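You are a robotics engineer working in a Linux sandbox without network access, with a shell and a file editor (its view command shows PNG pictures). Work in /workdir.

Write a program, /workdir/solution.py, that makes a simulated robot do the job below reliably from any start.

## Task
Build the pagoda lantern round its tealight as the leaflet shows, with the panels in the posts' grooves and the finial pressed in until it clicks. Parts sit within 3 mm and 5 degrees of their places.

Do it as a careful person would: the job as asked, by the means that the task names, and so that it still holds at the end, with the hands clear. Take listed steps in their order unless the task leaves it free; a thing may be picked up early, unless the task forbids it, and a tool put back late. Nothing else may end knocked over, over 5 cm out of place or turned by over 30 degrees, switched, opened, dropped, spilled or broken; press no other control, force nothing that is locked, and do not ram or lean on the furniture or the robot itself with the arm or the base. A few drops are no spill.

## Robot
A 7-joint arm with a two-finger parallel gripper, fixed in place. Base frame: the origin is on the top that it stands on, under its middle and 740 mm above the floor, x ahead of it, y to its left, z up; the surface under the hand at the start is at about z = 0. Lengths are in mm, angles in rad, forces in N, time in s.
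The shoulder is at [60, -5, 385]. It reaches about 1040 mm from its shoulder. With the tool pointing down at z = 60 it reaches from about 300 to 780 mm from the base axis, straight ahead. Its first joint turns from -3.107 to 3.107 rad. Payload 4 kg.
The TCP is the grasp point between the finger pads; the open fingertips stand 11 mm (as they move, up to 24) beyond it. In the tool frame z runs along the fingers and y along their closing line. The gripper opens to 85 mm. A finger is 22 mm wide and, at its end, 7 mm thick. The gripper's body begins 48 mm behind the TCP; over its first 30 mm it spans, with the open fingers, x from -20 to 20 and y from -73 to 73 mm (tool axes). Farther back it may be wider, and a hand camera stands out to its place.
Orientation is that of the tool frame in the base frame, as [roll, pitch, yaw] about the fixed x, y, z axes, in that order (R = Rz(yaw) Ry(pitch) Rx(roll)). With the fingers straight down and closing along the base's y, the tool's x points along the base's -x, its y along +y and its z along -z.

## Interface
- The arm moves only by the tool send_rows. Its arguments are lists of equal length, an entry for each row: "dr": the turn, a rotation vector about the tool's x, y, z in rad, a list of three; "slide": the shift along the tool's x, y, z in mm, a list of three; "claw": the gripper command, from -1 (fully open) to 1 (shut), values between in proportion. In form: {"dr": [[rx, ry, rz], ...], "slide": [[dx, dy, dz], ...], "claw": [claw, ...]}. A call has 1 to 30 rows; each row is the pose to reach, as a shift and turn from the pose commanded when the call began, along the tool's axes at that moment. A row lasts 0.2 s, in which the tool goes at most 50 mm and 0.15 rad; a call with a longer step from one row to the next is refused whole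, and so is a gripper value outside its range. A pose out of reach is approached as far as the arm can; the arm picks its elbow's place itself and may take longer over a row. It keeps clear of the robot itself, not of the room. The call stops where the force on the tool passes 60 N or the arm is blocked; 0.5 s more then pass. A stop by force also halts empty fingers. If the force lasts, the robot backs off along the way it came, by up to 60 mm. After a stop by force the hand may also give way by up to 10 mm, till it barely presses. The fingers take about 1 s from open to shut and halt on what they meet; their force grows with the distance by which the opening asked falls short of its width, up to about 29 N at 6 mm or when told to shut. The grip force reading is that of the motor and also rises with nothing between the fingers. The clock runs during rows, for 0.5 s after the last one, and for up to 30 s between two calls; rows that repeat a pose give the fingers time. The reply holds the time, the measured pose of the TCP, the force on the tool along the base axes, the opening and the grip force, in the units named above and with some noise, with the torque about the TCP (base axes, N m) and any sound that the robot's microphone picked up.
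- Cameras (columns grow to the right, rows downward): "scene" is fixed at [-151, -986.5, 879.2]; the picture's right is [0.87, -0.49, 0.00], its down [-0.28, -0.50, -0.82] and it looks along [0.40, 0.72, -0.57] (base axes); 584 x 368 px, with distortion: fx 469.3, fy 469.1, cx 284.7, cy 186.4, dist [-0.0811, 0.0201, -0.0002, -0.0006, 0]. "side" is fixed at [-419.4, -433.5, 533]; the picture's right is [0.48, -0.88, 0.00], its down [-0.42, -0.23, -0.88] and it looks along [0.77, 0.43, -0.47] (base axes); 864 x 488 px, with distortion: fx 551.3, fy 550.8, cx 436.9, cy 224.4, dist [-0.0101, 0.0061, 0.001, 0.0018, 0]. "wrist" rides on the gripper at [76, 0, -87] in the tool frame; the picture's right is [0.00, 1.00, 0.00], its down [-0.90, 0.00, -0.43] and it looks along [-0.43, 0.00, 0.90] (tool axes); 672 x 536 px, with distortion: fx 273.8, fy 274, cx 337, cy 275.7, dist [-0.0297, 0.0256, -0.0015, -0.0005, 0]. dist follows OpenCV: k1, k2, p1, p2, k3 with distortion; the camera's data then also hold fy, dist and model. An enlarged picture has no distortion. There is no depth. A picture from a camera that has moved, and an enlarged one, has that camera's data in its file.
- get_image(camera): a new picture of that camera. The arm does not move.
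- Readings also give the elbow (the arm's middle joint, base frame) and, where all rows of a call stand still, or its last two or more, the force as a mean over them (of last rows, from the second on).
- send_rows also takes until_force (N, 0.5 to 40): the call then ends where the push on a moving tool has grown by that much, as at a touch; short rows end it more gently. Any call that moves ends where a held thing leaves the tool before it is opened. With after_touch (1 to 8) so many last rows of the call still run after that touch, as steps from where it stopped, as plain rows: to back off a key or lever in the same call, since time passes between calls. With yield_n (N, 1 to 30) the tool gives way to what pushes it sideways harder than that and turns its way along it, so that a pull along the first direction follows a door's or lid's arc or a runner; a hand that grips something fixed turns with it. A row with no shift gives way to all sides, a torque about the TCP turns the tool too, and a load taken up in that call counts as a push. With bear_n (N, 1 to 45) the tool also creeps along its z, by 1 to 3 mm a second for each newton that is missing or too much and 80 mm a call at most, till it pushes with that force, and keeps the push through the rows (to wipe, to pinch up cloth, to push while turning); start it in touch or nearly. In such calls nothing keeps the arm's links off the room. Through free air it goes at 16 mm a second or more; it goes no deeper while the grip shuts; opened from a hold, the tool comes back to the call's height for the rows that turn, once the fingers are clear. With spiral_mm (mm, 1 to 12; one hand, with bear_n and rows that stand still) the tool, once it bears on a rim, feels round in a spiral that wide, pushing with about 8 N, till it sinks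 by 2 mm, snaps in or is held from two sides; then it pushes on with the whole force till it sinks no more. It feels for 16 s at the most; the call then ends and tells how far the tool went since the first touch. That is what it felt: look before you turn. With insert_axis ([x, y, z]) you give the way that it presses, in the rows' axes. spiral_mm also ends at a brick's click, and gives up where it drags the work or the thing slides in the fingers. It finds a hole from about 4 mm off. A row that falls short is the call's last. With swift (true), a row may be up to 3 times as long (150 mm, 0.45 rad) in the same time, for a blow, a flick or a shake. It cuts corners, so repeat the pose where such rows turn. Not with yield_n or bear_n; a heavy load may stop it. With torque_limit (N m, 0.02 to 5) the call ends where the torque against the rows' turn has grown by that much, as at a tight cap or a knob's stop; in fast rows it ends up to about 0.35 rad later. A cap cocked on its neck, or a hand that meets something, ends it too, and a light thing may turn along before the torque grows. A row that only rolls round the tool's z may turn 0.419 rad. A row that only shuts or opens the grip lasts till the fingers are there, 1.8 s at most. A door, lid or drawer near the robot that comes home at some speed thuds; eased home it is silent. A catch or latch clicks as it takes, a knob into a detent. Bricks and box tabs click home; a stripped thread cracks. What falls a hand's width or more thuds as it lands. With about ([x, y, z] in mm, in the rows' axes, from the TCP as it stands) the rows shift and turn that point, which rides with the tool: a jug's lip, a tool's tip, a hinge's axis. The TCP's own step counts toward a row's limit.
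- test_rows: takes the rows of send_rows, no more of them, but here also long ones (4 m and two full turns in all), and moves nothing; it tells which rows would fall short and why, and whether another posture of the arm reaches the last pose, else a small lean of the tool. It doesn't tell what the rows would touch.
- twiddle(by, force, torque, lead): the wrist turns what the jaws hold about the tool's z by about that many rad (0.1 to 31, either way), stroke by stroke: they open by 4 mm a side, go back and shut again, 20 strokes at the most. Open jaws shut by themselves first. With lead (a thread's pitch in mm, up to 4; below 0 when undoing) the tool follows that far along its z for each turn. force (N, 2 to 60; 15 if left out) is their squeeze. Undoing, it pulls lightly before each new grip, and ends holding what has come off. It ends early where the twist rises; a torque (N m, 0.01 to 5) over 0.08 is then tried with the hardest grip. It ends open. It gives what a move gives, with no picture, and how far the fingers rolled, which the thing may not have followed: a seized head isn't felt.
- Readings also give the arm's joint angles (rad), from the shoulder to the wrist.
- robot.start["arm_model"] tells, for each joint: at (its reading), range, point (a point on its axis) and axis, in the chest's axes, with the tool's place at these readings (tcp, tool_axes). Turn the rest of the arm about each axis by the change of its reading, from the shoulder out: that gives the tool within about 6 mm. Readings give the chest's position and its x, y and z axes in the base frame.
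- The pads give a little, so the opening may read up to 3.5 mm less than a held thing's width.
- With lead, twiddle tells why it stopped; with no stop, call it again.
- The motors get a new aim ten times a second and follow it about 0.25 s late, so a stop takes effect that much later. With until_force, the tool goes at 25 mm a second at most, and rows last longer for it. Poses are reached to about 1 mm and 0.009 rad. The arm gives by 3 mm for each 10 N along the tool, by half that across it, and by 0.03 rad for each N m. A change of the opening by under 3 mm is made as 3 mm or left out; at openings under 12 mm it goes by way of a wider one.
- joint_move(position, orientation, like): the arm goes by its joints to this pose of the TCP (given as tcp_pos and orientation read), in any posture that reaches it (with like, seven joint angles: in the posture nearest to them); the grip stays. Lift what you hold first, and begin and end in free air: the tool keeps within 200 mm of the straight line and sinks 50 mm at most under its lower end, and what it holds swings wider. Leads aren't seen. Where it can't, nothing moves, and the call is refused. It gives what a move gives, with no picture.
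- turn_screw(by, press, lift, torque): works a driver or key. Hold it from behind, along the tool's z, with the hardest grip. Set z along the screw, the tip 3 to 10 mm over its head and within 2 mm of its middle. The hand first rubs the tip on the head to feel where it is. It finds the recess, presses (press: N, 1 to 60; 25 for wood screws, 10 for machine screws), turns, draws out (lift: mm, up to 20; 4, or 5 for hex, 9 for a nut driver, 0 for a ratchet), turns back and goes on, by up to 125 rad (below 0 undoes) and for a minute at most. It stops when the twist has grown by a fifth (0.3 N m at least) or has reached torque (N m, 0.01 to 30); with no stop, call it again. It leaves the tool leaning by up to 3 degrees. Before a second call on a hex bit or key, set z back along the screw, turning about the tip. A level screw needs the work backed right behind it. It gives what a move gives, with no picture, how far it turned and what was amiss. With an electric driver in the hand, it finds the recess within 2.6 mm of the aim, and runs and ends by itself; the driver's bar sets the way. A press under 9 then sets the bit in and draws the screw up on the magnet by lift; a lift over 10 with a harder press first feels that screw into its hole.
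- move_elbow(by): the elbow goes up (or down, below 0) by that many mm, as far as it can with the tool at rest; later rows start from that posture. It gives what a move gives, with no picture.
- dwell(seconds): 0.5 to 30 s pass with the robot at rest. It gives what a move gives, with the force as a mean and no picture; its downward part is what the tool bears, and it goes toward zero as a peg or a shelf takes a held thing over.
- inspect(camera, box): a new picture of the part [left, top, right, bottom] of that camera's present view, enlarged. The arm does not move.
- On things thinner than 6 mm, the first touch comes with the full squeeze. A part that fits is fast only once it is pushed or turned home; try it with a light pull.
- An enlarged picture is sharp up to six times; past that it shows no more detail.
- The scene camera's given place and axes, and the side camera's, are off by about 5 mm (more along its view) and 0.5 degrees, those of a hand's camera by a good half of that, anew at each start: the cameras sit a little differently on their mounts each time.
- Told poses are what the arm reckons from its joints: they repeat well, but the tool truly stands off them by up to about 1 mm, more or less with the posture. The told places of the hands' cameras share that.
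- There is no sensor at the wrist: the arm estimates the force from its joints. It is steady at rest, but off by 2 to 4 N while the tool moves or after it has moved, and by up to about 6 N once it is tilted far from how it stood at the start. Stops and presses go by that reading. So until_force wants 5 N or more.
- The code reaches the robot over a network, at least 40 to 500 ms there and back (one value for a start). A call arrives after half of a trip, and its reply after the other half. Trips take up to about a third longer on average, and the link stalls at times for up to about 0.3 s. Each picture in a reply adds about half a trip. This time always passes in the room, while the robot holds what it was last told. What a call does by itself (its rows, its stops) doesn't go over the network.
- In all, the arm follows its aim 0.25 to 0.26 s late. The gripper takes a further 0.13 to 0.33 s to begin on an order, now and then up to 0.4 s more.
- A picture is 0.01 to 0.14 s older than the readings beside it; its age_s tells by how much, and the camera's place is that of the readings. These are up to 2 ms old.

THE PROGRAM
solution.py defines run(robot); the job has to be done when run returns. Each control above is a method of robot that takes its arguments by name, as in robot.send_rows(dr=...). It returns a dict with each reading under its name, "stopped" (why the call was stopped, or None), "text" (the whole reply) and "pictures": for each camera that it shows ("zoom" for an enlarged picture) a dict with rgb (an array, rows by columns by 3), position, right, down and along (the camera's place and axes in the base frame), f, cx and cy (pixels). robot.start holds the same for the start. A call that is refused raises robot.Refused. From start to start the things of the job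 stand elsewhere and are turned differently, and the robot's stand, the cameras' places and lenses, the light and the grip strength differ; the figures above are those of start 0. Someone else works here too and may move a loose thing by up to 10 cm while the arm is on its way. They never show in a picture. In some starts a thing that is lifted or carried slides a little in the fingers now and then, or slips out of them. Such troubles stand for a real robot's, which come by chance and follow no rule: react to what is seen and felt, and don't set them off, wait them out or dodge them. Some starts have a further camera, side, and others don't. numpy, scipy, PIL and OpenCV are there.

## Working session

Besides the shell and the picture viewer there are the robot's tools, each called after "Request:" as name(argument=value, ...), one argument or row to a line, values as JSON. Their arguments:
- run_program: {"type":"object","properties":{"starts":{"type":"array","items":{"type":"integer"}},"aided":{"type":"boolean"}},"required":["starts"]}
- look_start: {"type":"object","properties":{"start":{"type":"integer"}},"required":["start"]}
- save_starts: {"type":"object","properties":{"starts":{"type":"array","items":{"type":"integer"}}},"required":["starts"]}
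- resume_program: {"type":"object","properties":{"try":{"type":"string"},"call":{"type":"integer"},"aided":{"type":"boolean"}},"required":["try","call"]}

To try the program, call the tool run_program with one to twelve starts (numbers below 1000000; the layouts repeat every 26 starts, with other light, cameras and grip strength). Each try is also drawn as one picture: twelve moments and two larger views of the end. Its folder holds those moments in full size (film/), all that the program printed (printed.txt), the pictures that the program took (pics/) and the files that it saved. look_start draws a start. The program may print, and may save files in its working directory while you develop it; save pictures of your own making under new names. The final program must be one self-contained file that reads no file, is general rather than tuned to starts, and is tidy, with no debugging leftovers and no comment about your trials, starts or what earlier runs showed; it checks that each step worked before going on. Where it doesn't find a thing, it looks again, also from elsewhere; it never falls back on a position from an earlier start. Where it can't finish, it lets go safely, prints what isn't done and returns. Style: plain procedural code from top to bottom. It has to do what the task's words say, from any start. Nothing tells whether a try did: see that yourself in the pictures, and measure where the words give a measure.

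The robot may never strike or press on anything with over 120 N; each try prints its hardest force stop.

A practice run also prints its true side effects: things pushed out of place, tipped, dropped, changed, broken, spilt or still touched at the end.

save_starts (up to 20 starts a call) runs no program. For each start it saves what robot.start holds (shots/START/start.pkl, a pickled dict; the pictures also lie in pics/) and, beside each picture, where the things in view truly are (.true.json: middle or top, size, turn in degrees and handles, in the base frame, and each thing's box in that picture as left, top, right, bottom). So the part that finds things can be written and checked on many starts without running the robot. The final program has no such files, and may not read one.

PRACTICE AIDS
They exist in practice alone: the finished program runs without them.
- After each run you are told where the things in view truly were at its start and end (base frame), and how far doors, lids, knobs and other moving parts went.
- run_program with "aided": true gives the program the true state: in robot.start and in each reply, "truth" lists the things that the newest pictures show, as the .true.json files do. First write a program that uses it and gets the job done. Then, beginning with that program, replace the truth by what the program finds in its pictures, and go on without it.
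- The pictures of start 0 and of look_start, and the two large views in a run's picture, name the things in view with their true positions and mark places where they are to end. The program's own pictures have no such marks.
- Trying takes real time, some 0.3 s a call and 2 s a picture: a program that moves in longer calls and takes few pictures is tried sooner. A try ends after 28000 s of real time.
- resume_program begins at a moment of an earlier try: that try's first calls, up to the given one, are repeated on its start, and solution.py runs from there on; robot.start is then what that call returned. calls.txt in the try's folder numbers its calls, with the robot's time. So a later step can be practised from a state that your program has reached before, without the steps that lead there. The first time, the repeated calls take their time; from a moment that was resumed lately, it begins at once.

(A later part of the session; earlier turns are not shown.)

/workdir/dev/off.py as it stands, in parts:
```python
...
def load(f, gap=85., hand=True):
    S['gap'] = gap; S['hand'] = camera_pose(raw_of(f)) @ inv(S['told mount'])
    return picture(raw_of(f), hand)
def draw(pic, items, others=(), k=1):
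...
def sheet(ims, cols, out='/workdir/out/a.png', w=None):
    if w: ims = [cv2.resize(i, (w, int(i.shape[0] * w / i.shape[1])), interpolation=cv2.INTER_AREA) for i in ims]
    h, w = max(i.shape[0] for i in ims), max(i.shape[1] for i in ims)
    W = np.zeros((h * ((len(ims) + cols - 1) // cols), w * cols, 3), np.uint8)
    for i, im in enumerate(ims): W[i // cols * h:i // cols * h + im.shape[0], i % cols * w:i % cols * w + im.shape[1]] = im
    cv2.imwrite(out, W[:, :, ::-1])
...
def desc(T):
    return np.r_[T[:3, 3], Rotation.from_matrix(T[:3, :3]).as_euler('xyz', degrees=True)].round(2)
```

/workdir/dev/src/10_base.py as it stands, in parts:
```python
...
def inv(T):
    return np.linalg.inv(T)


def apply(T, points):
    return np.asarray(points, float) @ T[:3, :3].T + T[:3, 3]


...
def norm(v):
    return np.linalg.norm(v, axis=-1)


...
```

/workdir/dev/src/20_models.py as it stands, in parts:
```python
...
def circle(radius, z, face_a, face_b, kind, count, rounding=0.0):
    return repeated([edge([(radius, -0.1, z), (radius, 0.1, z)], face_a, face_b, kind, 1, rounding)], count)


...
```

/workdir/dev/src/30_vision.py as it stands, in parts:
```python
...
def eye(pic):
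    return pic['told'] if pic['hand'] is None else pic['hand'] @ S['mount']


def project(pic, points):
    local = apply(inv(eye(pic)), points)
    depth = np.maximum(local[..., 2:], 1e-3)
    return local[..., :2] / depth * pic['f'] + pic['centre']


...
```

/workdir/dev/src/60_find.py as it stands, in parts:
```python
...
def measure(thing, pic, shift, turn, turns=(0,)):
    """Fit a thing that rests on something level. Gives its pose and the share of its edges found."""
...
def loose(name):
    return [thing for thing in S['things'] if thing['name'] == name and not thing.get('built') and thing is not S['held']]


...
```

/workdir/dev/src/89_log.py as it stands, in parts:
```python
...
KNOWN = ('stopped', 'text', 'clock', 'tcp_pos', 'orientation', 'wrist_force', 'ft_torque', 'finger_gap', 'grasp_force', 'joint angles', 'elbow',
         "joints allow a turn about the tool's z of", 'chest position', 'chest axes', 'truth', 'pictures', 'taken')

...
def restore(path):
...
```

Request:
run_program(
  starts=[22],
  aided=true,
)

```text
start 22: the program ran to its end; ended at 956 s after 373 calls; force stops 0; side effects: none; picture: runs/016_start22/film.png
truly, at the start (base frame, mm): lantern plinth middle [375.0, 54.0, 12.0], turned -129.0 degrees; battery tealight middle [314.0, -60.0, 17.0], turned 178.0 degrees; grooved post middle [669.0, 181.0, 66.0], turned -135.0 degrees; fretwork panel middle [545.0, 284.0, 57.0], turned -135.0 degrees; grooved post middle [631.0, 143.0, 66.0], turned -135.0 degrees; fretwork panel middle [466.0, 204.0, 57.0], turned -135.0 degrees; grooved post middle [593.0, 105.0, 66.0], turned -135.0 degrees; fretwork panel middle [602.0, 227.0, 57.0], turned -135.0 degrees; grooved post middle [554.0, 66.0, 66.0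], turned -135.0 degrees; fretwork panel middle [523.0, 148.0, 57.0], turned -135.0 degrees; large roof middle [289.0, -207.0, 27.0], turned 45.0 degrees; upper storey middle [363.0, -404.0, 25.0], turned 28.0 degrees; small roof middle [57.0, -440.0, 23.0], turned 51.0 degrees; brass finial middle [180.0, -281.0, 10.0], turned -26.0 degrees; leaflet middle [689.0, -49.0, 133.0], turned -123.0 degrees
truly, at the end (base frame, mm): lantern plinth middle [375.0, 54.0, 12.0], turned -129.0 degrees; battery tealight middle [375.0, 54.0, 38.0], turned -69.0 degrees; grooved post middle [437.0, 60.0, 66.0], turned -129.0 degrees; fretwork panel middle [342.0, 82.0, 73.0], turned -129.0 degrees; grooved post middle [369.0, 116.0, 66.0], turned 141.0 degrees; fretwork panel middle [348.0, 20.0, 73.0], turned 141.0 degrees; grooved post middle [313.0, 48.0, 66.0], turned 140.0 degrees; fretwork panel middle [403.0, 89.0, 73.0], turned -39.0 degrees; grooved post middle [381.0, -8.0, 66.0], turned 141.0 degrees; fretwork panel middle [409.0, 27.0, 73.0], turned -129.0 degrees; large roof middle [375.0, 55.0, 144.0], turned 50.0 degrees; upper storey middle [375.0, 55.0, 187.0], turned -130.0 degrees; small roof middle [376.0, 55.0, 228.0], turned 140.0 degrees; brass finial middle [180.0, -281.0, 10.0], turned -26.0 degrees
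Not done: finial
```

```bash
cd /workdir; grep -v "guess\|survey\|examine" runs/016_start22/log.txt | cut -c1-220 | sed 's/  */ /g' | head -150
```

```text
[1 0 1] REPLY send_rows None {'mean force': [0.55, 1.28, 0.0]}
[5 14 1] REPLY send_rows None {'mean force': [-0.27, 1.37, 1.15]}
[8 20 1] REPLY send_rows None {'mean force': [-1.22, 0.26, 0.79]}
[10 26 1] REPLY send_rows None {'mean force': [-1.62, 0.41, -0.76]}
[13 34 1] REPLY send_rows None {'mean force': [-2.38, 1.01, -0.23]}
[15 38 2] REPLY send_rows None {'mean force': [-2.18, 1.96, 0.56]}
[18 45 2] REPLY send_rows None {'mean force': [-1.61, 1.6, 1.06]}
[20 49 2] REPLY send_rows None {'mean force': [-0.34, 1.74, 1.86]}
[23 56 4] REPLY send_rows None {'mean force': [-2.39, 0.17, 0.52]}
[26 65 4] REPLY send_rows None {'mean force': [-1.93, 1.9, 1.4]}
[27 69 5] calibration view [377.79 57.99 3.12 0.16 -0.36 50.47] 1.0
[28 69 5] REPLY send_rows None {'mean force': [-1.63, 1.68, 0.44]}
[29 75 5] calibration view [370.86 54.49 3.43 -0.04 0.3 50.57] 1.0
[30 75 5] REPLY send_rows None {'mean force': [-0.06, 0.51, 1.82]}
[31 82 5] calibration view [374.57 59.3 0.47 0.15 0.06 50.29] 0.92
[32 82 5] REPLY send_rows None {'mean force': [-1.14, 1.02, 1.38]}
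[33 85 6] calibration view [376.64 58.9 0.07 0.11 0. 50.29] 0.99
[34 85 6] REPLY send_rows None {'mean force': [-1.62, 0.71, 1.12]}
[35 91 6] calibration view [379.43 51.59 2.11 -0.16 -0.31 50.42] 1.0
[36 91 6] REPLY send_rows None {'mean force': [-1.16, -0.64, 0.97]}
[37 96 7] calibration view [377.91 51.01 3.39 -0.32 -0.27 50.53] 1.0
[37 96 7] cam anchored 5.41 [1.28 2.61 3.3 ] [ 0.06 0.35 -0.03] [-4.93 -0.98 -0. ]
[37 96 7] tcp anchored 4.7 [1.21 2.86 3.54] [ 0.05 0.34 -0.02] [-4.45 -1.26 -0.03]
[37 96 7] mount [1.21 2.86 3.54] [ 0.05 0.34 -0.02] plinth [375.05 54.02 -0.03 -0.07 -0.03 50.57] misfit 1.75
[38 96 8] REPLY send_rows None {'mean force': [-0.75, 0.28, 0.87]}
[41 103 11] REPLY send_rows None {'mean force': [0.45, 1.39, 0.68]}
[45 123 15] REPLY send_rows None {'mean force': [-2.39, 2.17, 1.83]}
[49 127 16] REPLY send_rows None {'mean force': [-1.31, 1.82, 0.48]}
[62 161 25] REPLY send_rows None {'mean force': [-1.92, 1.96, 0.17]}
[66 175 26] REPLY send_rows None {'mean force': [-1.31, 2.86, 1.17]}
[70 189 30] REPLY send_rows None {'mean force': [0.7, 2.03, 1.26]}
[72 191 31] plan tealight cost 18.77 pick [-13.34 265.37 31.94 3.82 23.69 -9.16] place [ 10.46 319.9 50.72 -23.94 1.98 85.09]
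[73 191 31] REPLY send_rows None {'mean force': [0.24, 1.79, 1.43]}
[76 204 31] take tealight [314.21 -59.96 0.43 0.02 -0.03 -0. ] moved [-0.26 -0.29 0.24] 0.79 true ([314.0, -60.0, 17.0], 178.0, 0, [0.0, 33.0])
[77 204 31] REPLY send_rows None {'mean force': [-2.65, 0.49, 1.47]}
[78 206 31] REPLY send_rows None {'mean force': [-0.51, 0.39, 1.76]}
[79 209 31] REPLY send_rows None {'mean force': [-0.66, -0.86, 1.28]}
[79 211 31] at pick [-0.17 0.64 -0.94] None
[80 211 31] REPLY send_rows None {'mean force': [-1.22, -0.92, 1.7]}
[81 212 31] REPLY send_rows None {'mean force': [-1.73, -0.75, 1.32]}
[81 215 31] gap 36.7 36.6 [-1.7, -0.8, 1.5] [-0.03 -0.23 -0.01]
[82 215 31] REPLY send_rows None {'mean force': [-1.26, -0.16, -1.76]}
[83 217 31] REPLY send_rows None {'mean force': [-0.89, 0.3, 1.35]}
[84 224 32] held tealight [-1.72 -0.08 2.18] [-0.27 -1.28 0.19] 0.98
[84 224 32] base plinth [374.83 54.29 0.41 0.04 -0.08 50.56] [0.07 0.34 0.45] 0.99
[85 224 32] REPLY send_rows None {'mean force': [-1.5, 0.14, 2.58]}
[86 227 32] REPLY send_rows None {'mean force': [-1.1, -0.12, 2.67]}
[86 228 32] line up 4 [ 0.24 0.41 -0.74] [ 0.12 -0.13 0.11] 0.4
[87 228 32] REPLY send_rows None {'mean force': [-1.3, 1.23, 2.44]}
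[87 230 32] line up 2.5 [ 0.29 0.33 -0.03] [ 0.08 -0.06 0.16] 0.32
[88 230 32] REPLY send_rows None {'mean force': [-1.23, 1.25, 2.09]}
[88 232 32] line up 2 [ 0.36 0.02 -0.64] [ 0.16 -0.13 0.11] 0.37
[89 232 32] REPLY send_rows None {'mean force': [-1.14, 1.33, 2.11]}
[89 233 32] line up 2 [ 0.31 -0.06 -0.64] [ 0.16 -0.13 0.11] 0.32
[90 236 32] lowered [ 0.19 -0.17 3.46] [ 0.08 -0.15 0.2 ] True [-0.2, 1.9, 3.9] z 22.87
[91 236 32] REPLY send_rows None {'mean force': [-0.11, 1.78, 3.48]}
[92 238 32] REPLY send_rows None {'mean force': [-0.47, 0.16, 1.53]}
[93 241 32] placed tealight [-1.24 0.07 5.13 0.15 -0.25 0.2 ] 0.34 [375.35 53.13 24.54 0.09 -0.32 118.26] true ([375.0, 54.0, 38.0], -69.0, 11, [16.0, 59.0])
[93 241 32] plan post cost 36.89 pick [ 17.24 631.77 125.58 -36.06 -17.31 115.64] place [ 21.35 337.44 126.2 -19.09 34.87 29.36]
[93 241 32] plan post cost 27.41 pick [ 8.44 493.56 125.98 -32.83 -22.86 124.85] place [ 21.36 337.45 126.13 -19.4 35.19 29.31]
[93 241 32] plan post cost 26.63 pick [ 14.72 583.58 125.64 -33.86 -21.29 122.16] place [ 21.36 337.45 126.14 -19.53 35.04 29.22]
[93 241 32] plan post cost 27.22 pick [ 11.85 537.51 125.88 -33.25 -22.23 123.76] place [ 21.36 337.45 126.15 -19.4 35.06 29.28]
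[94 241 32] REPLY send_rows None {'mean force': [-0.59, 0.11, 1.44]}
[95 244 32] REPLY send_rows None {'mean force': [-2.1, 1.06, 1.3]}
[96 248 32] take post [630.83 142.49 8.24 -0.08 0.01 44.7 ] moved [ 0.1 -0.36 0.24] 0.97 true ([631.0, 143.0, 66.0], -135.0, 0, [8.0, 124.0])
[97 248 32] REPLY send_rows None {'mean force': [-2.13, 0.47, 2.2]}
[98 250 32] REPLY send_rows None {'mean force': [-2.91, 2.66, 3.32]}
[99 254 32] REPLY send_rows None {'mean force': [-1.77, 3.15, 3.93]}
[99 256 32] at pick [-0.66 0.2 -0.44] None
[100 256 32] REPLY send_rows None {'mean force': [-1.71, 3.2, 3.94]}
[101 257 32] REPLY send_rows None {'mean force': [-1.71, 3.18, 3.96]}
[101 259 32] gap 16.1 36.5 [-1.7, 3.2, 4.0] [-0.54 0.13 -0.4 ]
[102 259 32] REPLY send_rows None {'mean force': [-1.47, 1.78, -0.46]}
[104 270 33] REPLY send_rows None {'mean force': [-1.29, 1.63, 1.29]}
[105 272 33] held post [-0.08 -0.02 -0.2 ] [-0.1 0.33 0.09] 0.95
[105 272 33] base plinth [375.14 54.43 0.09 0.01 -0.01 50.54] [ 0.29 -0.15 -0.32] 0.93
[106 272 33] REPLY send_rows None {'mean force': [-0.17, 1.77, 2.71]}
[107 274 33] REPLY send_rows None {'mean force': [-0.56, 1.12, 1.69]}
[107 276 33] line up 4 [-0.17 0.63 -0.08] [ 0.26 0.13 -0.14] 0.65
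[108 276 33] REPLY send_rows None {'mean force': [-0.84, 0.49, 1.76]}
[108 278 33] line up 2.5 [-0.34 0.68 0.52] [ 0.28 0.14 -0.21] 0.72
[109 278 33] REPLY send_rows None {'mean force': [-1.49, 1.14, 2.15]}
[109 279 33] line up 2 [ 0.43 -0.15 -0.23] [-0.1 -0.24 0.24] 0.46
[110 279 33] REPLY send_rows None {'mean force': [-1.54, 1.15, 2.22]}
[110 281 33] line up 2 [ 0.43 -0.15 -0.33] [-0.1 -0.24 0.24] 0.46
[111 285 33] lowered [ 0.57 -0.22 0.49] [-0.19 -0.19 -0.21] True [-0.7, 0.5, 3.6] z 8.6
[112 285 33] REPLY send_rows None {'mean force': [-0.56, 0.68, 3.32]}
[113 287 33] REPLY send_rows None {'mean force': [-1.82, -0.89, 0.13]}
[114 290 33] placed post [ 0.3 -1.28 0.31 0.05 -0.07 0.03] 0.94 [368.53 115.32 8.42 0.07 -0.06 -39.43] true ([369.0, 116.0, 66.0], 141.0, 0, [8.0, 124.0])
[114 290 34] plan post cost 36.88 pick [ 17.24 631.77 125.58 -36.06 -17.31 115.64] place [ 12.02 264.39 125.77 -24.54 31.36 38.66]
[114 290 34] plan post cost 27.4 pick [ 8.44 493.56 125.98 -32.83 -22.86 124.85] place [ 12.03 264.4 125.7 -24.9 31.63 38.6 ]
[114 290 34] plan post cost 27.21 pick [ 11.85 537.51 125.88 -33.25 -22.23 123.76] place [ 12.03 264.4 125.72 -24.87 31.5 38.58]
[115 290 34] REPLY send_rows None {'mean force': [-1.85, -0.93, 0.09]}
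[116 293 34] REPLY send_rows None {'mean force': [-0.2, 0.9, 2.21]}
[117 299 34] take post [592.93 104. 8.26 -0.18 -0.01 44.94] moved [-0.08 -0.96 0.03] 0.96 true ([593.0, 105.0, 66.0], -135.0, 0, [8.0, 124.0])
[118 299 34] REPLY send_rows None {'mean force': [-0.5, 0.41, 2.11]}
[119 302 34] REPLY send_rows None {'mean force': [-2.06, 2.25, 2.48]}
[120 305 34] REPLY send_rows None {'mean force': [-2.08, 2.54, 1.74]}
[120 307 34] at pick [0.51 0.42 0.17] None
[121 307 34] REPLY send_rows None {'mean force': [-2.16, 2.56, 1.93]}
[122 308 34] REPLY send_rows None {'mean force': [-2.0, 2.22, 1.84]}
[122 311 34] gap 16.1 37.3 [-1.9, 2.2, 1.8] [0.56 0.49 0.12]
[123 311 34] REPLY send_rows None {'mean force': [-0.95, 2.59, -0.43]}
[125 321 34] REPLY send_rows None {'mean force': [-0.66, -0.05, 0.52]}
[126 323 35] held post [ 0.09 0.05 -0.07] [ 0.03 -1.08 -0.15] 0.91
[126 323 35] base plinth [375.42 54.25 -0.07 -0.01 -0.03 50.58] [ 0.04 -0.33 -0.16] 0.95
[127 323 35] REPLY send_rows None {'mean force': [-0.29, 0.19, 2.51]}
[128 326 35] REPLY send_rows None {'mean force': [-1.96, 0.01, 2.62]}
[128 327 35] line up 4 [ 0.27 0.07 -0.26] [ 0.04 -0.02 -0.06] 0.28
[129 327 35] REPLY send_rows None {'mean force': [-1.92, 0.1, 3.02]}
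[129 329 35] line up 2.5 [ 0.27 0.52 -0.46] [ 0.09 -0.04 -0.11] 0.55
[130 329 35] REPLY send_rows None {'mean force': [-1.97, 0.18, 3.09]}
[130 330 35] line up 2 [0.35 0.59 0.14] [ 0.09 -0.04 -0.11] 0.61
[131 330 35] REPLY send_rows None {'mean force': [-1.97, 0.17, 3.1]}
[131 332 35] line up 2 [0.35 0.59 0.14] [ 0.09 -0.04 -0.11] 0.61
[132 336 35] lowered [-0.17 0.25 0.62] [ 0.18 -0.03 -0.21] True [-1.2, 1.3, 1.7] z 8.53
[133 336 35] REPLY send_rows None {'mean force': [-1.0, 0.99, 1.51]}
[134 339 35] REPLY send_rows None {'mean force': [-0.31, 0.13, 0.49]}
[135 341 35] placed post [ 0.21 -0.4 0.39 0.17 -0.21 -0.17] 0.9 [313.25 47.75 8.29 0.2 -0.22 -39.59] true ([313.0, 48.0, 66.0], 140.0, 0, [8.0, 124.0])
[135 341 35] plan post cost 37.01 pick [ 17.24 631.77 125.58 -36.06 -17.31 115.64] place [ -0.2 326.96 125.59 -30.64 25.41 50.92]
[135 341 35] plan post cost 27.52 pick [ 8.44 493.56 125.98 -32.83 -22.86 124.85] place [ -0.2 326.96 125.53 -31.05 25.59 50.86]
[136 341 35] REPLY send_rows None {'mean force': [-0.04, -0.13, 0.7]}
[137 344 35] REPLY send_rows None {'mean force': [-1.42, 0.83, 3.1]}
[138 350 35] take post [555. 65.78 8.23 -0.21 -0.02 44.94] moved [-0.12 -1.36 -0.1 ] 0.97 true ([554.0, 66.0, 66.0], -135.0, 0, [8.0, 124.0])
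[139 350 35] REPLY send_rows None {'mean force': [-0.92, 1.41, 2.47]}
[140 352 35] REPLY send_rows None {'mean force': [-2.74, 1.77, 2.8]}
[141 355 35] REPLY send_rows None {'mean force': [-3.93, 1.39, 1.48]}
[141 357 35] at pick [ 0.11 0.1 -0.09] None
[142 357 35] REPLY send_rows None {'mean force': [-3.92, 1.46, 1.52]}
[142 360 35] gap 16.1 36.6 [-3.9, 1.5, 1.5] [ 0.1 0.17 -0.21]
[143 360 35] REPLY send_rows None {'mean force': [-1.65, 0.44, -0.53]}
[146 371 36] held post [ 0.13 -0.04 -0.53] [-0.12 0.63 0.08] 0.89
[146 371 36] base plinth [375.36 54.34 -0.09 0.01 -0.05 50.49] [ 0.04 0.1 -0.02] 0.95
[147 371 36] REPLY send_rows None {'mean force': [-0.81, 2.03, 1.65]}
[148 373 36] REPLY send_rows None {'mean force': [-0.99, 0.79, 1.84]}
[148 375 36] line up 4 [-0.19 0.45 0.01] [0.25 0.05 0.16] 0.49
[149 375 36] REPLY send_rows None {'mean force': [-1.5, 1.48, 2.16]}
[149 377 36] line up 2.5 [-0.32 0.2 0.5 ] [0.26 0.04 0.21] 0.35
[150 377 36] REPLY send_rows None {'mean force': [-1.12, 1.11, 2.5]}
[150 378 36] line up 2 [-0.05 0.36 -0.19] [0.24 0.02 0.16] 0.4
[151 378 36] REPLY send_rows None {'mean force': [-1.29, 1.16, 2.8]}
[151 380 36] line up 2 [ 0.4 -0.38 -0.33] [-0.16 -0.27 -0.32] 0.44
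[152 384 36] lowered [-0.2 0.13 0.67] [-0.17 -0.19 -0.36] True [-1.2, 0.3, 3.5] z 8.53
[153 384 36] REPLY send_rows None {'mean force': [-0.95, 0.09, 3.49]}
[154 386 36] REPLY send_rows None {'mean force': [-1.64, 0.37, 0.19]}
[155 389 36] placed post [ 0.38 -1.47 0.33 -0.01 -0.08 -0.22] 0.98 [380.68 -9.12 8.19 0.04 -0.07 -39.73] true ([381.0, -8.0, 66.0], 141.0, 0, [8.0, 124.0])
[155 389 36] plan post cost 36.74 pick [ 17.24 631.77 125.58 -36.06 -17.31 115.64] place [ 10.06 376.48 125.61 -30.49 -25.61 130.55]
[156 389 36] REPLY send_rows None {'mean force': [-1.66, 0.3, 0.08]}
[157 392 36] REPLY send_rows None {'mean force': [-2.76, 0.49, 1.54]}
[158 398 37] take post [669.47 180.41 8.2 -0.28 -0.03 45.03] moved [-0.97 -0.11 0.27] 0.96 true ([669.0, 181.0, 66.0], -135.0, 0, [8.0, 124.0])
```

View /workdir/runs/016_start22/film.png

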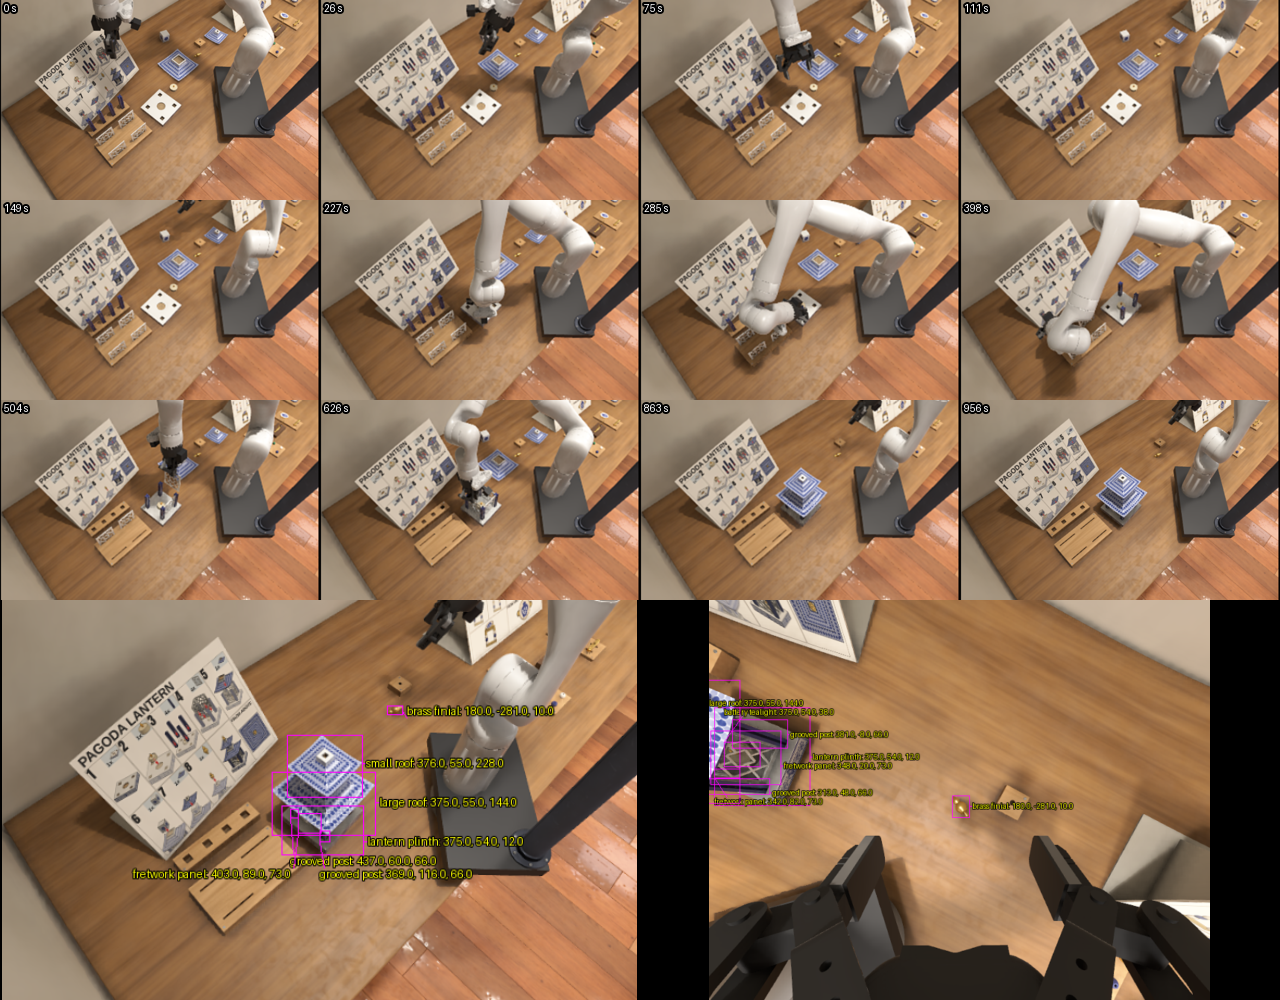

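```bash
cd /workdir; sed -i "s/'truth', 'pictures', 'taken')/'truth', 'pictures', 'taken', 'mean force')/" dev/src/89_log.py; grep -v "guess\|survey\|examine\|mean force\|line up\|plan pa\|at pick" runs/016_start22/log.txt | cut -c1-220 | sed 's/  */ /g' | sed -n '44,140p'
```

```text
[155 389 36] plan post cost 36.74 pick [ 17.24 631.77 125.58 -36.06 -17.31 115.64] place [ 10.06 376.48 125.61 -30.49 -25.61 130.55]
[158 398 37] take post [669.47 180.41 8.2 -0.28 -0.03 45.03] moved [-0.97 -0.11 0.27] 0.96 true ([669.0, 181.0, 66.0], -135.0, 0, [8.0, 124.0])
[163 409 37] gap 16.1 36.9 [-1.3, 2.1, 3.3] [0.11 0.15 0.6 ]
[166 416 37] held post [-0.57 -0.13 0.17] [-0.13 0.99 0.27] 0.96
[166 416 37] base plinth [374.26 54.43 0.17 0.03 -0.02 50.53] [-0.64 0.9 0.26] 0.94
[170 426 37] lowered [ 0.17 -0.37 0.38] [-0.07 -0.09 -0.11] True [-1.7, 1.5, 3.2] z 8.55
[173 431 37] placed post [ 0.24 -1.45 0.1 -0.09 -0. -0.19] 0.89 [437.61 59.7 8.26 -0.06 -0.03 50.34] true ([437.0, 60.0, 66.0], -129.0, 0, [8.0, 124.0])
[176 440 38] take panel [544.24 282.61 6.96 0.02 0.04 44.93] moved [-1.15 -0.89 0.46] 0.97 true ([545.0, 284.0, 57.0], -135.0, 0, [8.0, 106.0])
[181 451 38] gap 2.9 31.1 [-0.9, 0.7, 2.1] [ 0.38 -0.27 0.04]
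[184 459 38] held panel [ 0.55 -0.01 -1.31] [0.05 0.08 0.08] 0.98
[184 459 38] base plinth [375.47 54.48 0.21 -0.01 -0.01 50.62] [ 0.81 -0.89 0.04] 0.93
[184 459 38] post top [ 44.1 -44.47 124.08] foot [ 44.14 -45.45 8.09 -0.48 -0.02 -0.67] 0.92
[184 459 38] post top [-44.64 -44.3 124.31] foot [-45.37 -44.76 8.32 -0.36 -0.22 -88.82] 0.94
[184 459 38] post top [ 43.7 43.79 124.31] foot [ 42.77 43.81 8.31 -0.46 0.01 -90.08] 0.82
[184 459 38] post top [-44.39 44.2 124.37] foot [-44.52 43.95 8.37 -0.06 -0.13 -90.2 ] 0.96
[190 475 38] lowered [-0.22 -0.35 0.07] [-0.08 -0.05 -0.09] True [-0.6, 1.8, 3.5] z 24.27
[193 480 39] placed panel [-0.22 -0.4 1.08 -0.06 -0.08 -0.14] 0.99 [341.54 82.04 25.28 -0.08 -0.09 50.49] true ([342.0, 82.0, 73.0], -129.0, 0, [24.0, 122.0])
[196 486 39] take panel [464.89 203.4 7.03 -0.02 0.02 44.95] moved [-1.39 -0.87 0.66] 0.95 true ([466.0, 204.0, 57.0], -135.0, 0, [8.0, 106.0])
[200 495 39] gap 2.9 31.8 [-0.5, 1.2, 4.1] [0.26 0.05 0.13]
[203 504 39] held panel [2.39 0.09 0.86] [ 0.04 -2.41 0.01] 0.92
[203 504 39] base plinth [375.7 53.71 0.07 0.01 0.01 50.57] [-0.45 -0.67 -0.14] 0.92
[203 504 39] post top [ 44.54 -43.78 124.09] foot [ 43.84 -44.59 8.09 -0.4 0.35 0.56] 0.87
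[203 504 40] post top [-44.31 -44.04 124.32] foot [-45.38 -44.76 8.32 -0.53 -0.36 -89.76] 0.86
[203 504 40] post top [ 44.42 44.42 124.31] foot [ 43.24 43.36 8.32 -0.6 -0.51 -88.5 ] 0.95
[203 504 40] post top [-44.06 44.79 124.37] foot [-44.31 43.94 8.37 -0.13 -0.42 -89.49] 0.96
[209 520 40] lowered [-0.67 0.07 2.79] [-0.03 0.14 0.04] True [-1.0, 1.4, 2.8] z 26.86
[212 525 40] placed panel [-0.51 0.11 3.66 -0.04 0.41 -0.1 ] 0.98 [347.37 20.06 27.73 -0.04 0.42 -39.53] true ([348.0, 20.0, 73.0], 141.0, 0, [24.0, 122.0])
[215 533 40] take panel [522.22 147.53 7.92 0.08 0.03 44.82] moved [-0.44 -0.83 0.6 ] 0.89 true ([523.0, 148.0, 57.0], -135.0, 0, [8.0, 106.0])
[220 544 40] gap 2.9 32.0 [-1.9, 0.6, 3.0] [ 0.23 0.09 -0.08]
[223 552 41] held panel [-0.24 -0. -0.13] [0.02 0.16 0.07] 0.98
[223 552 41] base plinth [375.27 54.48 0.02 0.02 0. 50.53] [ 0.33 0.82 -0.05] 0.9
[223 552 41] post top [ 44.31 -44.08 124.1 ] foot [ 43.85 -44.58 8.1 -0.25 0.23 0.54] 0.76
[223 552 41] post top [-44.67 -44.32 124.3 ] foot [-45.39 -44.59 8.31 -0.35 -0.14 -90.12] 0.98
[223 552 41] post top [ 44.07 44.26 124.29] foot [ 43.45 43.43 8.29 -0.33 -0.39 -86.39] 0.84
[223 552 41] post top [-44.4 44.35 124.35] foot [-44.3 43.89 8.35 0.05 -0.23 -90.2 ] 0.85
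[230 570 41] lowered [-0.38 0.01 0.28] [ 0.07 -0.1 -0.1 ] True [0.2, 1.8, 3.5] z 24.28
[233 574 42] placed panel [-0. 0.18 -0.22 0.02 -0.06 -0.08] 1.0 [409.19 26.56 23.79 0.04 -0.06 50.45] true ([409.0, 27.0, 73.0], -129.0, 0, [24.0, 122.0])
[236 582 42] take panel [601.73 226.51 7.46 -0.17 -0.19 44.86] moved [-0.12 -0.26 0.01] 0.93 true ([602.0, 227.0, 57.0], -135.0, 0, [8.0, 106.0])
[241 593 42] gap 2.9 31.3 [-1.7, 1.4, 3.2] [-0.1 -0.5 0.39]
[244 603 42] held panel [-0.3 0.02 -0.7 ] [0.01 0.05 0.13] 0.97
[244 603 42] base plinth [374.59 54.15 -0.22 -0. -0.01 50.63] [-0.69 0.31 -0.24] 0.93
[244 603 43] post top [ 44.46 -44.33 124.1 ] foot [ 44.22 -44.59 8.1 -0.13 0.11 -0.72] 0.97
[244 603 43] post top [-44.22 -44.55 124.29] foot [-45.01 -44.96 8.3 -0.38 -0.21 -91.58] 0.97
[244 603 43] post top [ 44.49 43.88 124.29] foot [ 43.43 43.45 8.29 -0.53 -0.19 -87.43] 0.76
[244 603 43] post top [-44.15 44.12 124.33] foot [-44.31 43.84 8.33 -0.08 -0.14 -89.65] 0.88
[251 621 43] lowered [-0.01 -0.46 0.23] [ 0.24 -0.19 -0.16] True [-1.6, 0.3, 2.7] z 24.01
[254 626 43] placed panel [ 0.34 -0.28 0.28 0.08 -0.11 -0.07] 0.84 [402.48 88.67 24.06 0.08 -0.11 140.56] true ([403.0, 89.0, 73.0], -39.0, 0, [24.0, 122.0])
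[254 626 43] plan large roof cost 13.27 pick [-42.1 309.3 63.1 0.38 7.99 -2.7 ] place [ 9.87 319.87 178.83 -5.19 6.1 40.76]
[258 639 43] take large roof [ 289.96 -203.81 0.09 -0.02 0.11 44.81] moved [2.91 1.31 0.05] 0.17 true ([346.0, -233.0, 27.0], 46.0, 0, [0.0, 54.0])
[262 647 47] plan large roof cost 14.0 pick [-38.88 369.43 64.21 -15.92 1.57 84.35] place [ 9.99 320.63 179.74 -10.46 12.29 40.65]
[265 658 47] take large roof [ 346.63 -233.04 -0.03 -0.04 -0.06 45.45] moved [ 0.24 -0.05 -0.28] 0.97 true ([346.0, -233.0, 27.0], 46.0, 0, [0.0, 54.0])
[270 669 47] gap 53.9 36.8 [0.0, 0.1, 1.7] [ 0.5 -0.08 -0.12]
[273 676 48] held large roof [-0.25 -0.03 -0.06] [-0.02 -0.2 0.25] 0.91
[273 676 48] base plinth [375.46 55.53 -0.19 -0.01 0. 50.41] [1.62 0.2 0.03] 0.87
[273 676 48] post top [ 42.88 -44.78 124.09] foot [ 44.24 -44.58 8.1 0.09 -0.67 0.76] 0.62
[273 676 48] post top [-44.22 -44.55 124.29] foot [-45.01 -44.96 8.3 -0.38 -0.21 -91.58] 0.0
[273 676 48] post top [ 44.79 43.75 124.28] foot [ 43.57 43.39 8.29 -0.61 -0.14 -86.65] 0.89
[273 676 48] post top [-44.15 44.12 124.33] foot [-44.31 43.84 8.33 -0.08 -0.14 -89.65] 0.0
[278 687 48] lowered [-0.51 -0.29 1.29] [ 0.08 0.13 -0.02] True [-0.7, 0.8, 0.2] z 117.1
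[281 692 48] placed large roof [-0.28 -0.41 1.13 -0.03 0. 0.01] 0.95 [375.59 55.06 116.94 -0.04 0. 50.42] true ([375.0, 55.0, 144.0], 50.0, 0, [117.0, 171.0])
[281 692 48] plan upper storey cost 15.76 pick [-53.57 503.57 53.79 23.73 -3.56 -98.54] place [ 10.35 323.24 211.73 -15.39 18.26 40.07]
[285 707 49] take upper storey [ 362.35 -403.24 0.69 0. -0.1 27.88] moved [-0.15 0.14 -0.32] 0.81 true ([363.0, -404.0, 25.0], 28.0, 0, [0.0, 50.0])
[289 717 49] gap 42.0 36.2 [-1.5, 1.1, 2.6] [ 0.35 -0.15 -0.19]
[293 732 49] held upper storey [ 0.33 0.01 -0.28] [ 0.12 -0.03 -0.03] 0.78
[293 732 49] base large roof [375.63 55.19 116.82 -0.03 -0.04 50.45] [ 0.12 0.05 -0.12] 0.94
[299 744 49] lowered [-0.07 -0.03 4.08] [-0.01 -0. -0.1 ] True [-0.7, 0.3, 3.4] z 162.89
[302 748 50] placed upper storey [-0.02 0.21 4.07 0.02 -0.01 -0.11] 0.8 [ 375.77 55.07 162.89 0.05 0.03 -129.66] true ([375.0, 55.0, 187.0], -130.0, 0, [162.0, 212.0])
[302 748 50] plan small roof cost 15.38 pick [-89.91 442.65 60.79 -18.67 15.08 51.07] place [ 10.42 323.9 264.24 -15.48 18.36 39.89]
[306 760 50] take small roof [ 57.15 -440.44 1.09 -0.06 -0.05 51.16] moved [-0.52 -0.37 -0.34] 0.84 true ([57.0, -440.0, 23.0], 51.0, 0, [0.0, 45.0])
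[310 769 50] gap 24.0 37.0 [0.7, 0.6, 1.1] [ 0.05 -0.02 -0.4 ]
[314 781 52] held small roof [ 2.47 -0.02 5.75] [ 0.05 1.18 -0.02] 0.72
[314 781 52] base upper storey [ 375.69 55.29 162.87 0.03 0.1 -129.68] [-0.12 -0.2 -0.02] 0.81
[320 795 52] lowered [-0.17 -0.02 1.19] [ 0.15 -0.26 -0.1 ] True [-0.3, 0.9, 2.4] z 206.05
[323 800 52] placed small roof [-0.38 -0.02 1.24 0.08 -0.01 -0.17] 0.84 [375.92 55.02 206.1 -0.02 0.02 140.15] true ([376.0, 55.0, 228.0], 140.0, 0, [205.0, 250.0])
[323 800 52] plan finial cost 48.77 pick [-65.93 306.24 27.43 -31.87 2.84 84.92] place [ 12.6 329.04 263.09 -63.25 36.42 -119.96]
[326 809 53] take finial [ 159.79 -287.79 17.43 180. 74.98 -161.53] moved [-1.05 0.43 1.08] 0.38 true ([180.0, -281.0, 10.0], -26.0, 105, [-9.0, 29.0])
[330 817 57] plan finial cost 48.78 pick [-65.91 306.23 27.43 -31.89 2.64 85.27] place [ 12.6 329.04 263.09 -63.25 36.42 -119.96]
[333 830 58] take finial [ 159.76 -289.08 17.55 180. 74.98 -159.82] moved [-1.02 -0.62 0.51] 0.34 true ([180.0, -281.0, 10.0], -26.0, 105, [-9.0, 29.0])
[337 837 62] plan finial cost 48.76 pick [-65.93 306.3 27.43 -31.89 2.64 85.26] place [ 12.6 329.06 263.08 -63.25 36.43 -119.97]
[340 850 63] take finial [ 159.93 -288.61 17.42 179.99 74.98 -160.04] moved [-1.03 -0.17 0.93] 0.42 true ([180.0, -281.0, 10.0], -26.0, 105, [-9.0, 29.0])
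[344 858 67] plan finial cost 48.77 pick [-65.95 305.99 27.43 -31.89 2.69 85.18] place [ 12.6 329.05 263.09 -63.26 36.43 -119.96]
[347 871 67] take finial [ 160.08 -288.55 17.72 180. 74.96 -159.96] moved [-1.38 -0.5 1.14] 0.39 true ([180.0, -281.0, 10.0], -26.0, 105, [-9.0, 29.0])
[358 905 82] plan finial cost 48.75 pick [-65.97 306.12 27.43 -31.88 2.79 85. ] place [ 12.6 329.07 263.08 -63.25 36.43 -119.97]
[362 923 82] take finial [ 160.02 -288.51 17.55 179.99 74.95 -159.99] moved [-1.27 -0.4 1.23] 0.44 true ([180.0, -281.0, 10.0], -26.0, 105, [-9.0, 29.0])
[366 930 86] plan finial cost 48.76 pick [-65.92 306.11 27.43 -31.89 2.69 85.18] place [ 12.6 329.06 263.08 -63.25 36.43 -119.97]
[369 943 87] take finial [ 160.03 -287.7 17.51 -180. 74.96 -161.32] moved [-1.23 0.44 1.26] 0.41 true ([180.0, -281.0, 10.0], -26.0, 105, [-9.0, 29.0])
```

```bash
cd /workdir; ls runs/016_start22/pics/*zoom.png | sed 's/.*\///' | tr '\n' ' '; cat dev/sheet.py
```

```text
034_zoom.png 036_zoom.png 039_zoom.png 042_zoom.png 044_zoom.png 047_zoom.png 049_zoom.png 053_zoom.png 057_zoom.png 062_zoom.png 063_zoom.png 067_zoom.png 068_zoom.png 069_zoom.png 070_zoom.png 071_zoom.png 072_zoom.png 078_zoom.png 083_zoom.png 088_zoom.png 093_zoom.png 098_zoom.png 107_zoom.png 118_zoom.png 121_zoom.png 132_zoom.png 142_zoom.png 145_zoom.png 156_zoom.png 166_zoom.png 169_zoom.png 178_zoom.png 188_zoom.png 192_zoom.png 200_zoom.png 208_zoom.png 211_zoom.png 220_zoom.png 230_zoom.png 233_zoom.png 241_zoom.png 250_zoom.png 254_zoom.png 262_zoom.png 273_zoom.png 276_zoom.png 285_zoom.png 296_zoom.png 300_zoom.png 304_zoom.png 307_zoom.png 316_zoom.png 324_zoom.png 329_zoom.png 337_zoom.png 347_zoom.png 351_zoom.png 360_zoom.png 369_zoom.png 372_zoom.png 377_zoom.png 380_zoom.png 384_zoom.png 387_zoom.png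 391_zoom.png 395_zoom.png 399_zoom.png 402_zoom.png 406_zoom.png 411_zoom.png 415_zoom.png 418_zoom.png 422_zoom.png import sys, glob
from PIL import Image, ImageDraw
# usage: sheet.py out cols width files...
out, cols, w = sys.argv[1], int(sys.argv[2]), int(sys.argv[3]); fs = sys.argv[4:]
ims = [Image.open(f).convert('RGB') for f in fs]
ims = [im.resize((w, int(im.height * w / im.width)), Image.LANCZOS) for im in ims]
h = max(im.height for im in ims)
W = Image.new('RGB', (cols * w, h * ((len(ims) + cols - 1) // cols)))
for i, (im, f) in enumerate(zip(ims, fs)):
    ImageDraw.Draw(im).text((3, 3), '/'.join(f.split('/')[-3::2]), fill=(255, 255, 0))
    W.paste(im, (i % cols * w, i // cols * h))
W.save(out)
```

```bash
cd /workdir; P=runs/016_start22/pics; python3 dev/sheet.py out/a.png 3 560 $P/083_zoom.png $P/093_zoom.png $P/098_zoom.png $P/107_zoom.png $P/118_zoom.png $P/377_zoom.png
```

```text
(no output)
```

View /workdir/out/a.png

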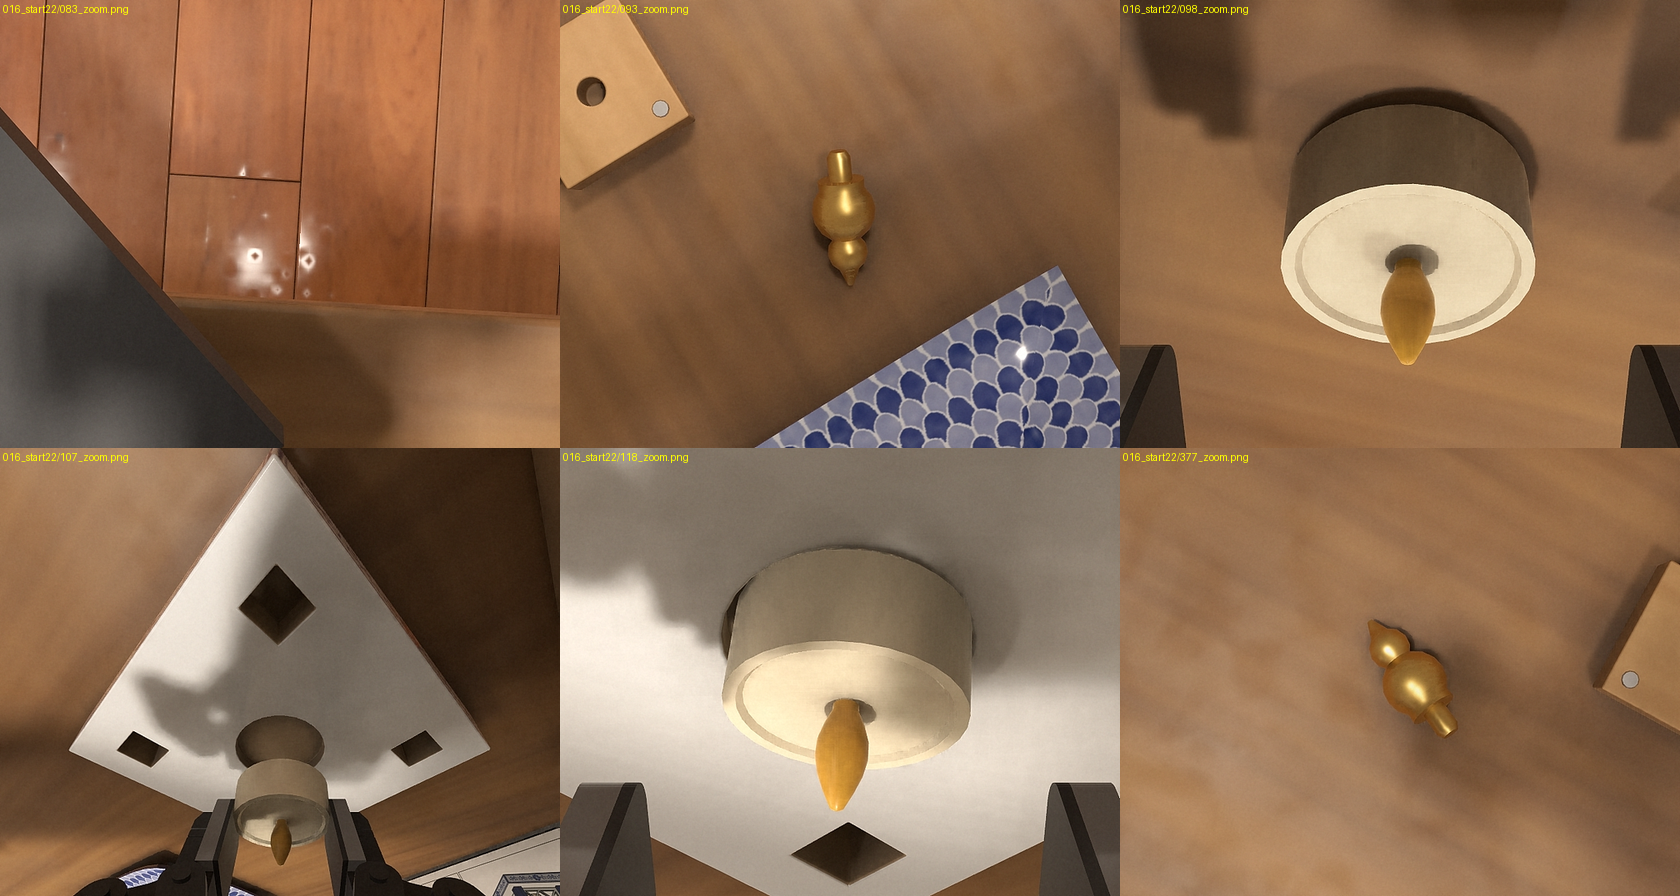

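```bash
cd /workdir; cat > dev/st.py <<'E'
exec(open('/workdir/dev/off.py').read())
def log(*a): print(*a)
def state(run, tag):
    restore(glob.glob('/workdir/runs/%s/state_%s_*.pkl.gz' % (run, tag))[0])
def zoom(run, n, gap=85.):
    f = glob.glob('/workdir/runs/%s/pics/%03d_*.png' % (run, n))[0][:-4]
    return load(f, gap)
E
cat > /tmp/t.py <<'E'
exec(open('/workdir/dev/st.py').read())
R='016_start22'; state(R,13)
ims=[]
th=loose('finial')[0]
for n in (93,377,380,384):
    pic=zoom(R,n)
    T,sh=measure(th,pic,2,3); print(desc(T),sh)
    im=draw(pic,[('finial',T)],k=2); c=(project(pic,apply(T,24*Z))*2).astype(int)
    ims.append(im[max(c[1]-250,0):c[1]+250,max(c[0]-220,0):c[0]+220])
sheet(ims,4)
E
python3 /tmp/t.py
```

```text
[ 158.26 -288.86   16.69  180.     75.   -161.04] 0.6335403726708074
[ 158.36 -288.89   16.68  180.     75.   -160.65] 0.6086956521739131
[ 159.13 -288.78   17.67  179.99   74.96 -160.06] 0.3565217391304348
[ 158.28 -288.75   16.66  180.     75.   -160.69] 0.6358024691358025
```

View /workdir/out/a.png

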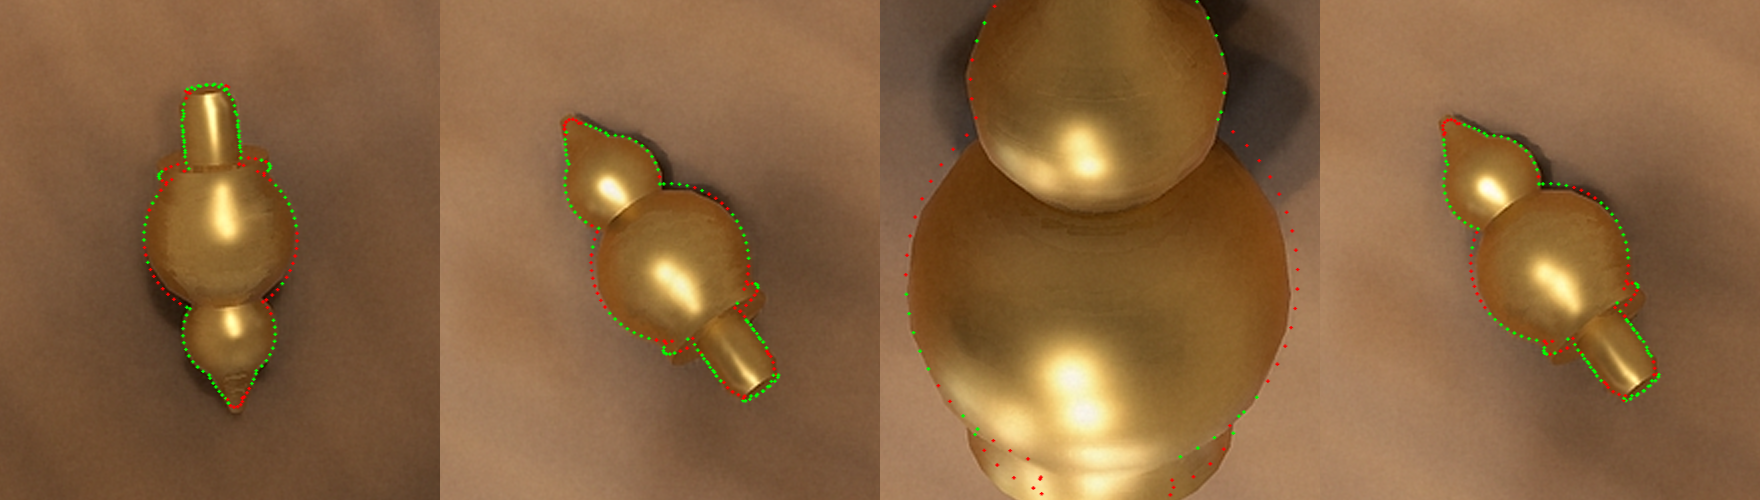

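```bash
cd /workdir; cat > /tmp/t.py <<'E'
exec(open('/workdir/dev/st.py').read())
R='016_start22'; state(R,13)
ims=[]
th=loose('finial')[0]
for n in (93,377):
    pic=zoom(R,n)
    T,sh=measure(th,pic,2,3)
    o=apply(inv(T),eye(pic)[:3,3]); print('eye in part',o)
    side=np.cross(Z,o); side/=norm(side)
    zs,rs=np.arange(-3,52,1/28),np.arange(-14,14,1/28)
    P=zs[None,:,None]*Z+rs[:,None,None]*side
    uv=project(pic,apply(T,P)).astype(np.float32)
    im=cv2.remap(pic['rgb'],uv[...,0],uv[...,1],cv2.INTER_CUBIC)
    im=np.clip((im-30)*1.9,0,255).astype(np.uint8).copy()
    for z in range(0,52,2):
        for r in range(-12,13,2): cv2.circle(im,(int((z+3)*28),int((r+14)*28)),3 if z%10==0 and r%4==0 else 1,(0,255,255),-1)
    ims.append(im)
sheet(ims,1)
E
python3 /tmp/t.py
```

```text
eye in part [-376.71   -3.6   -80.45]
eye in part [-368.42   -0.84  -71.98]
```

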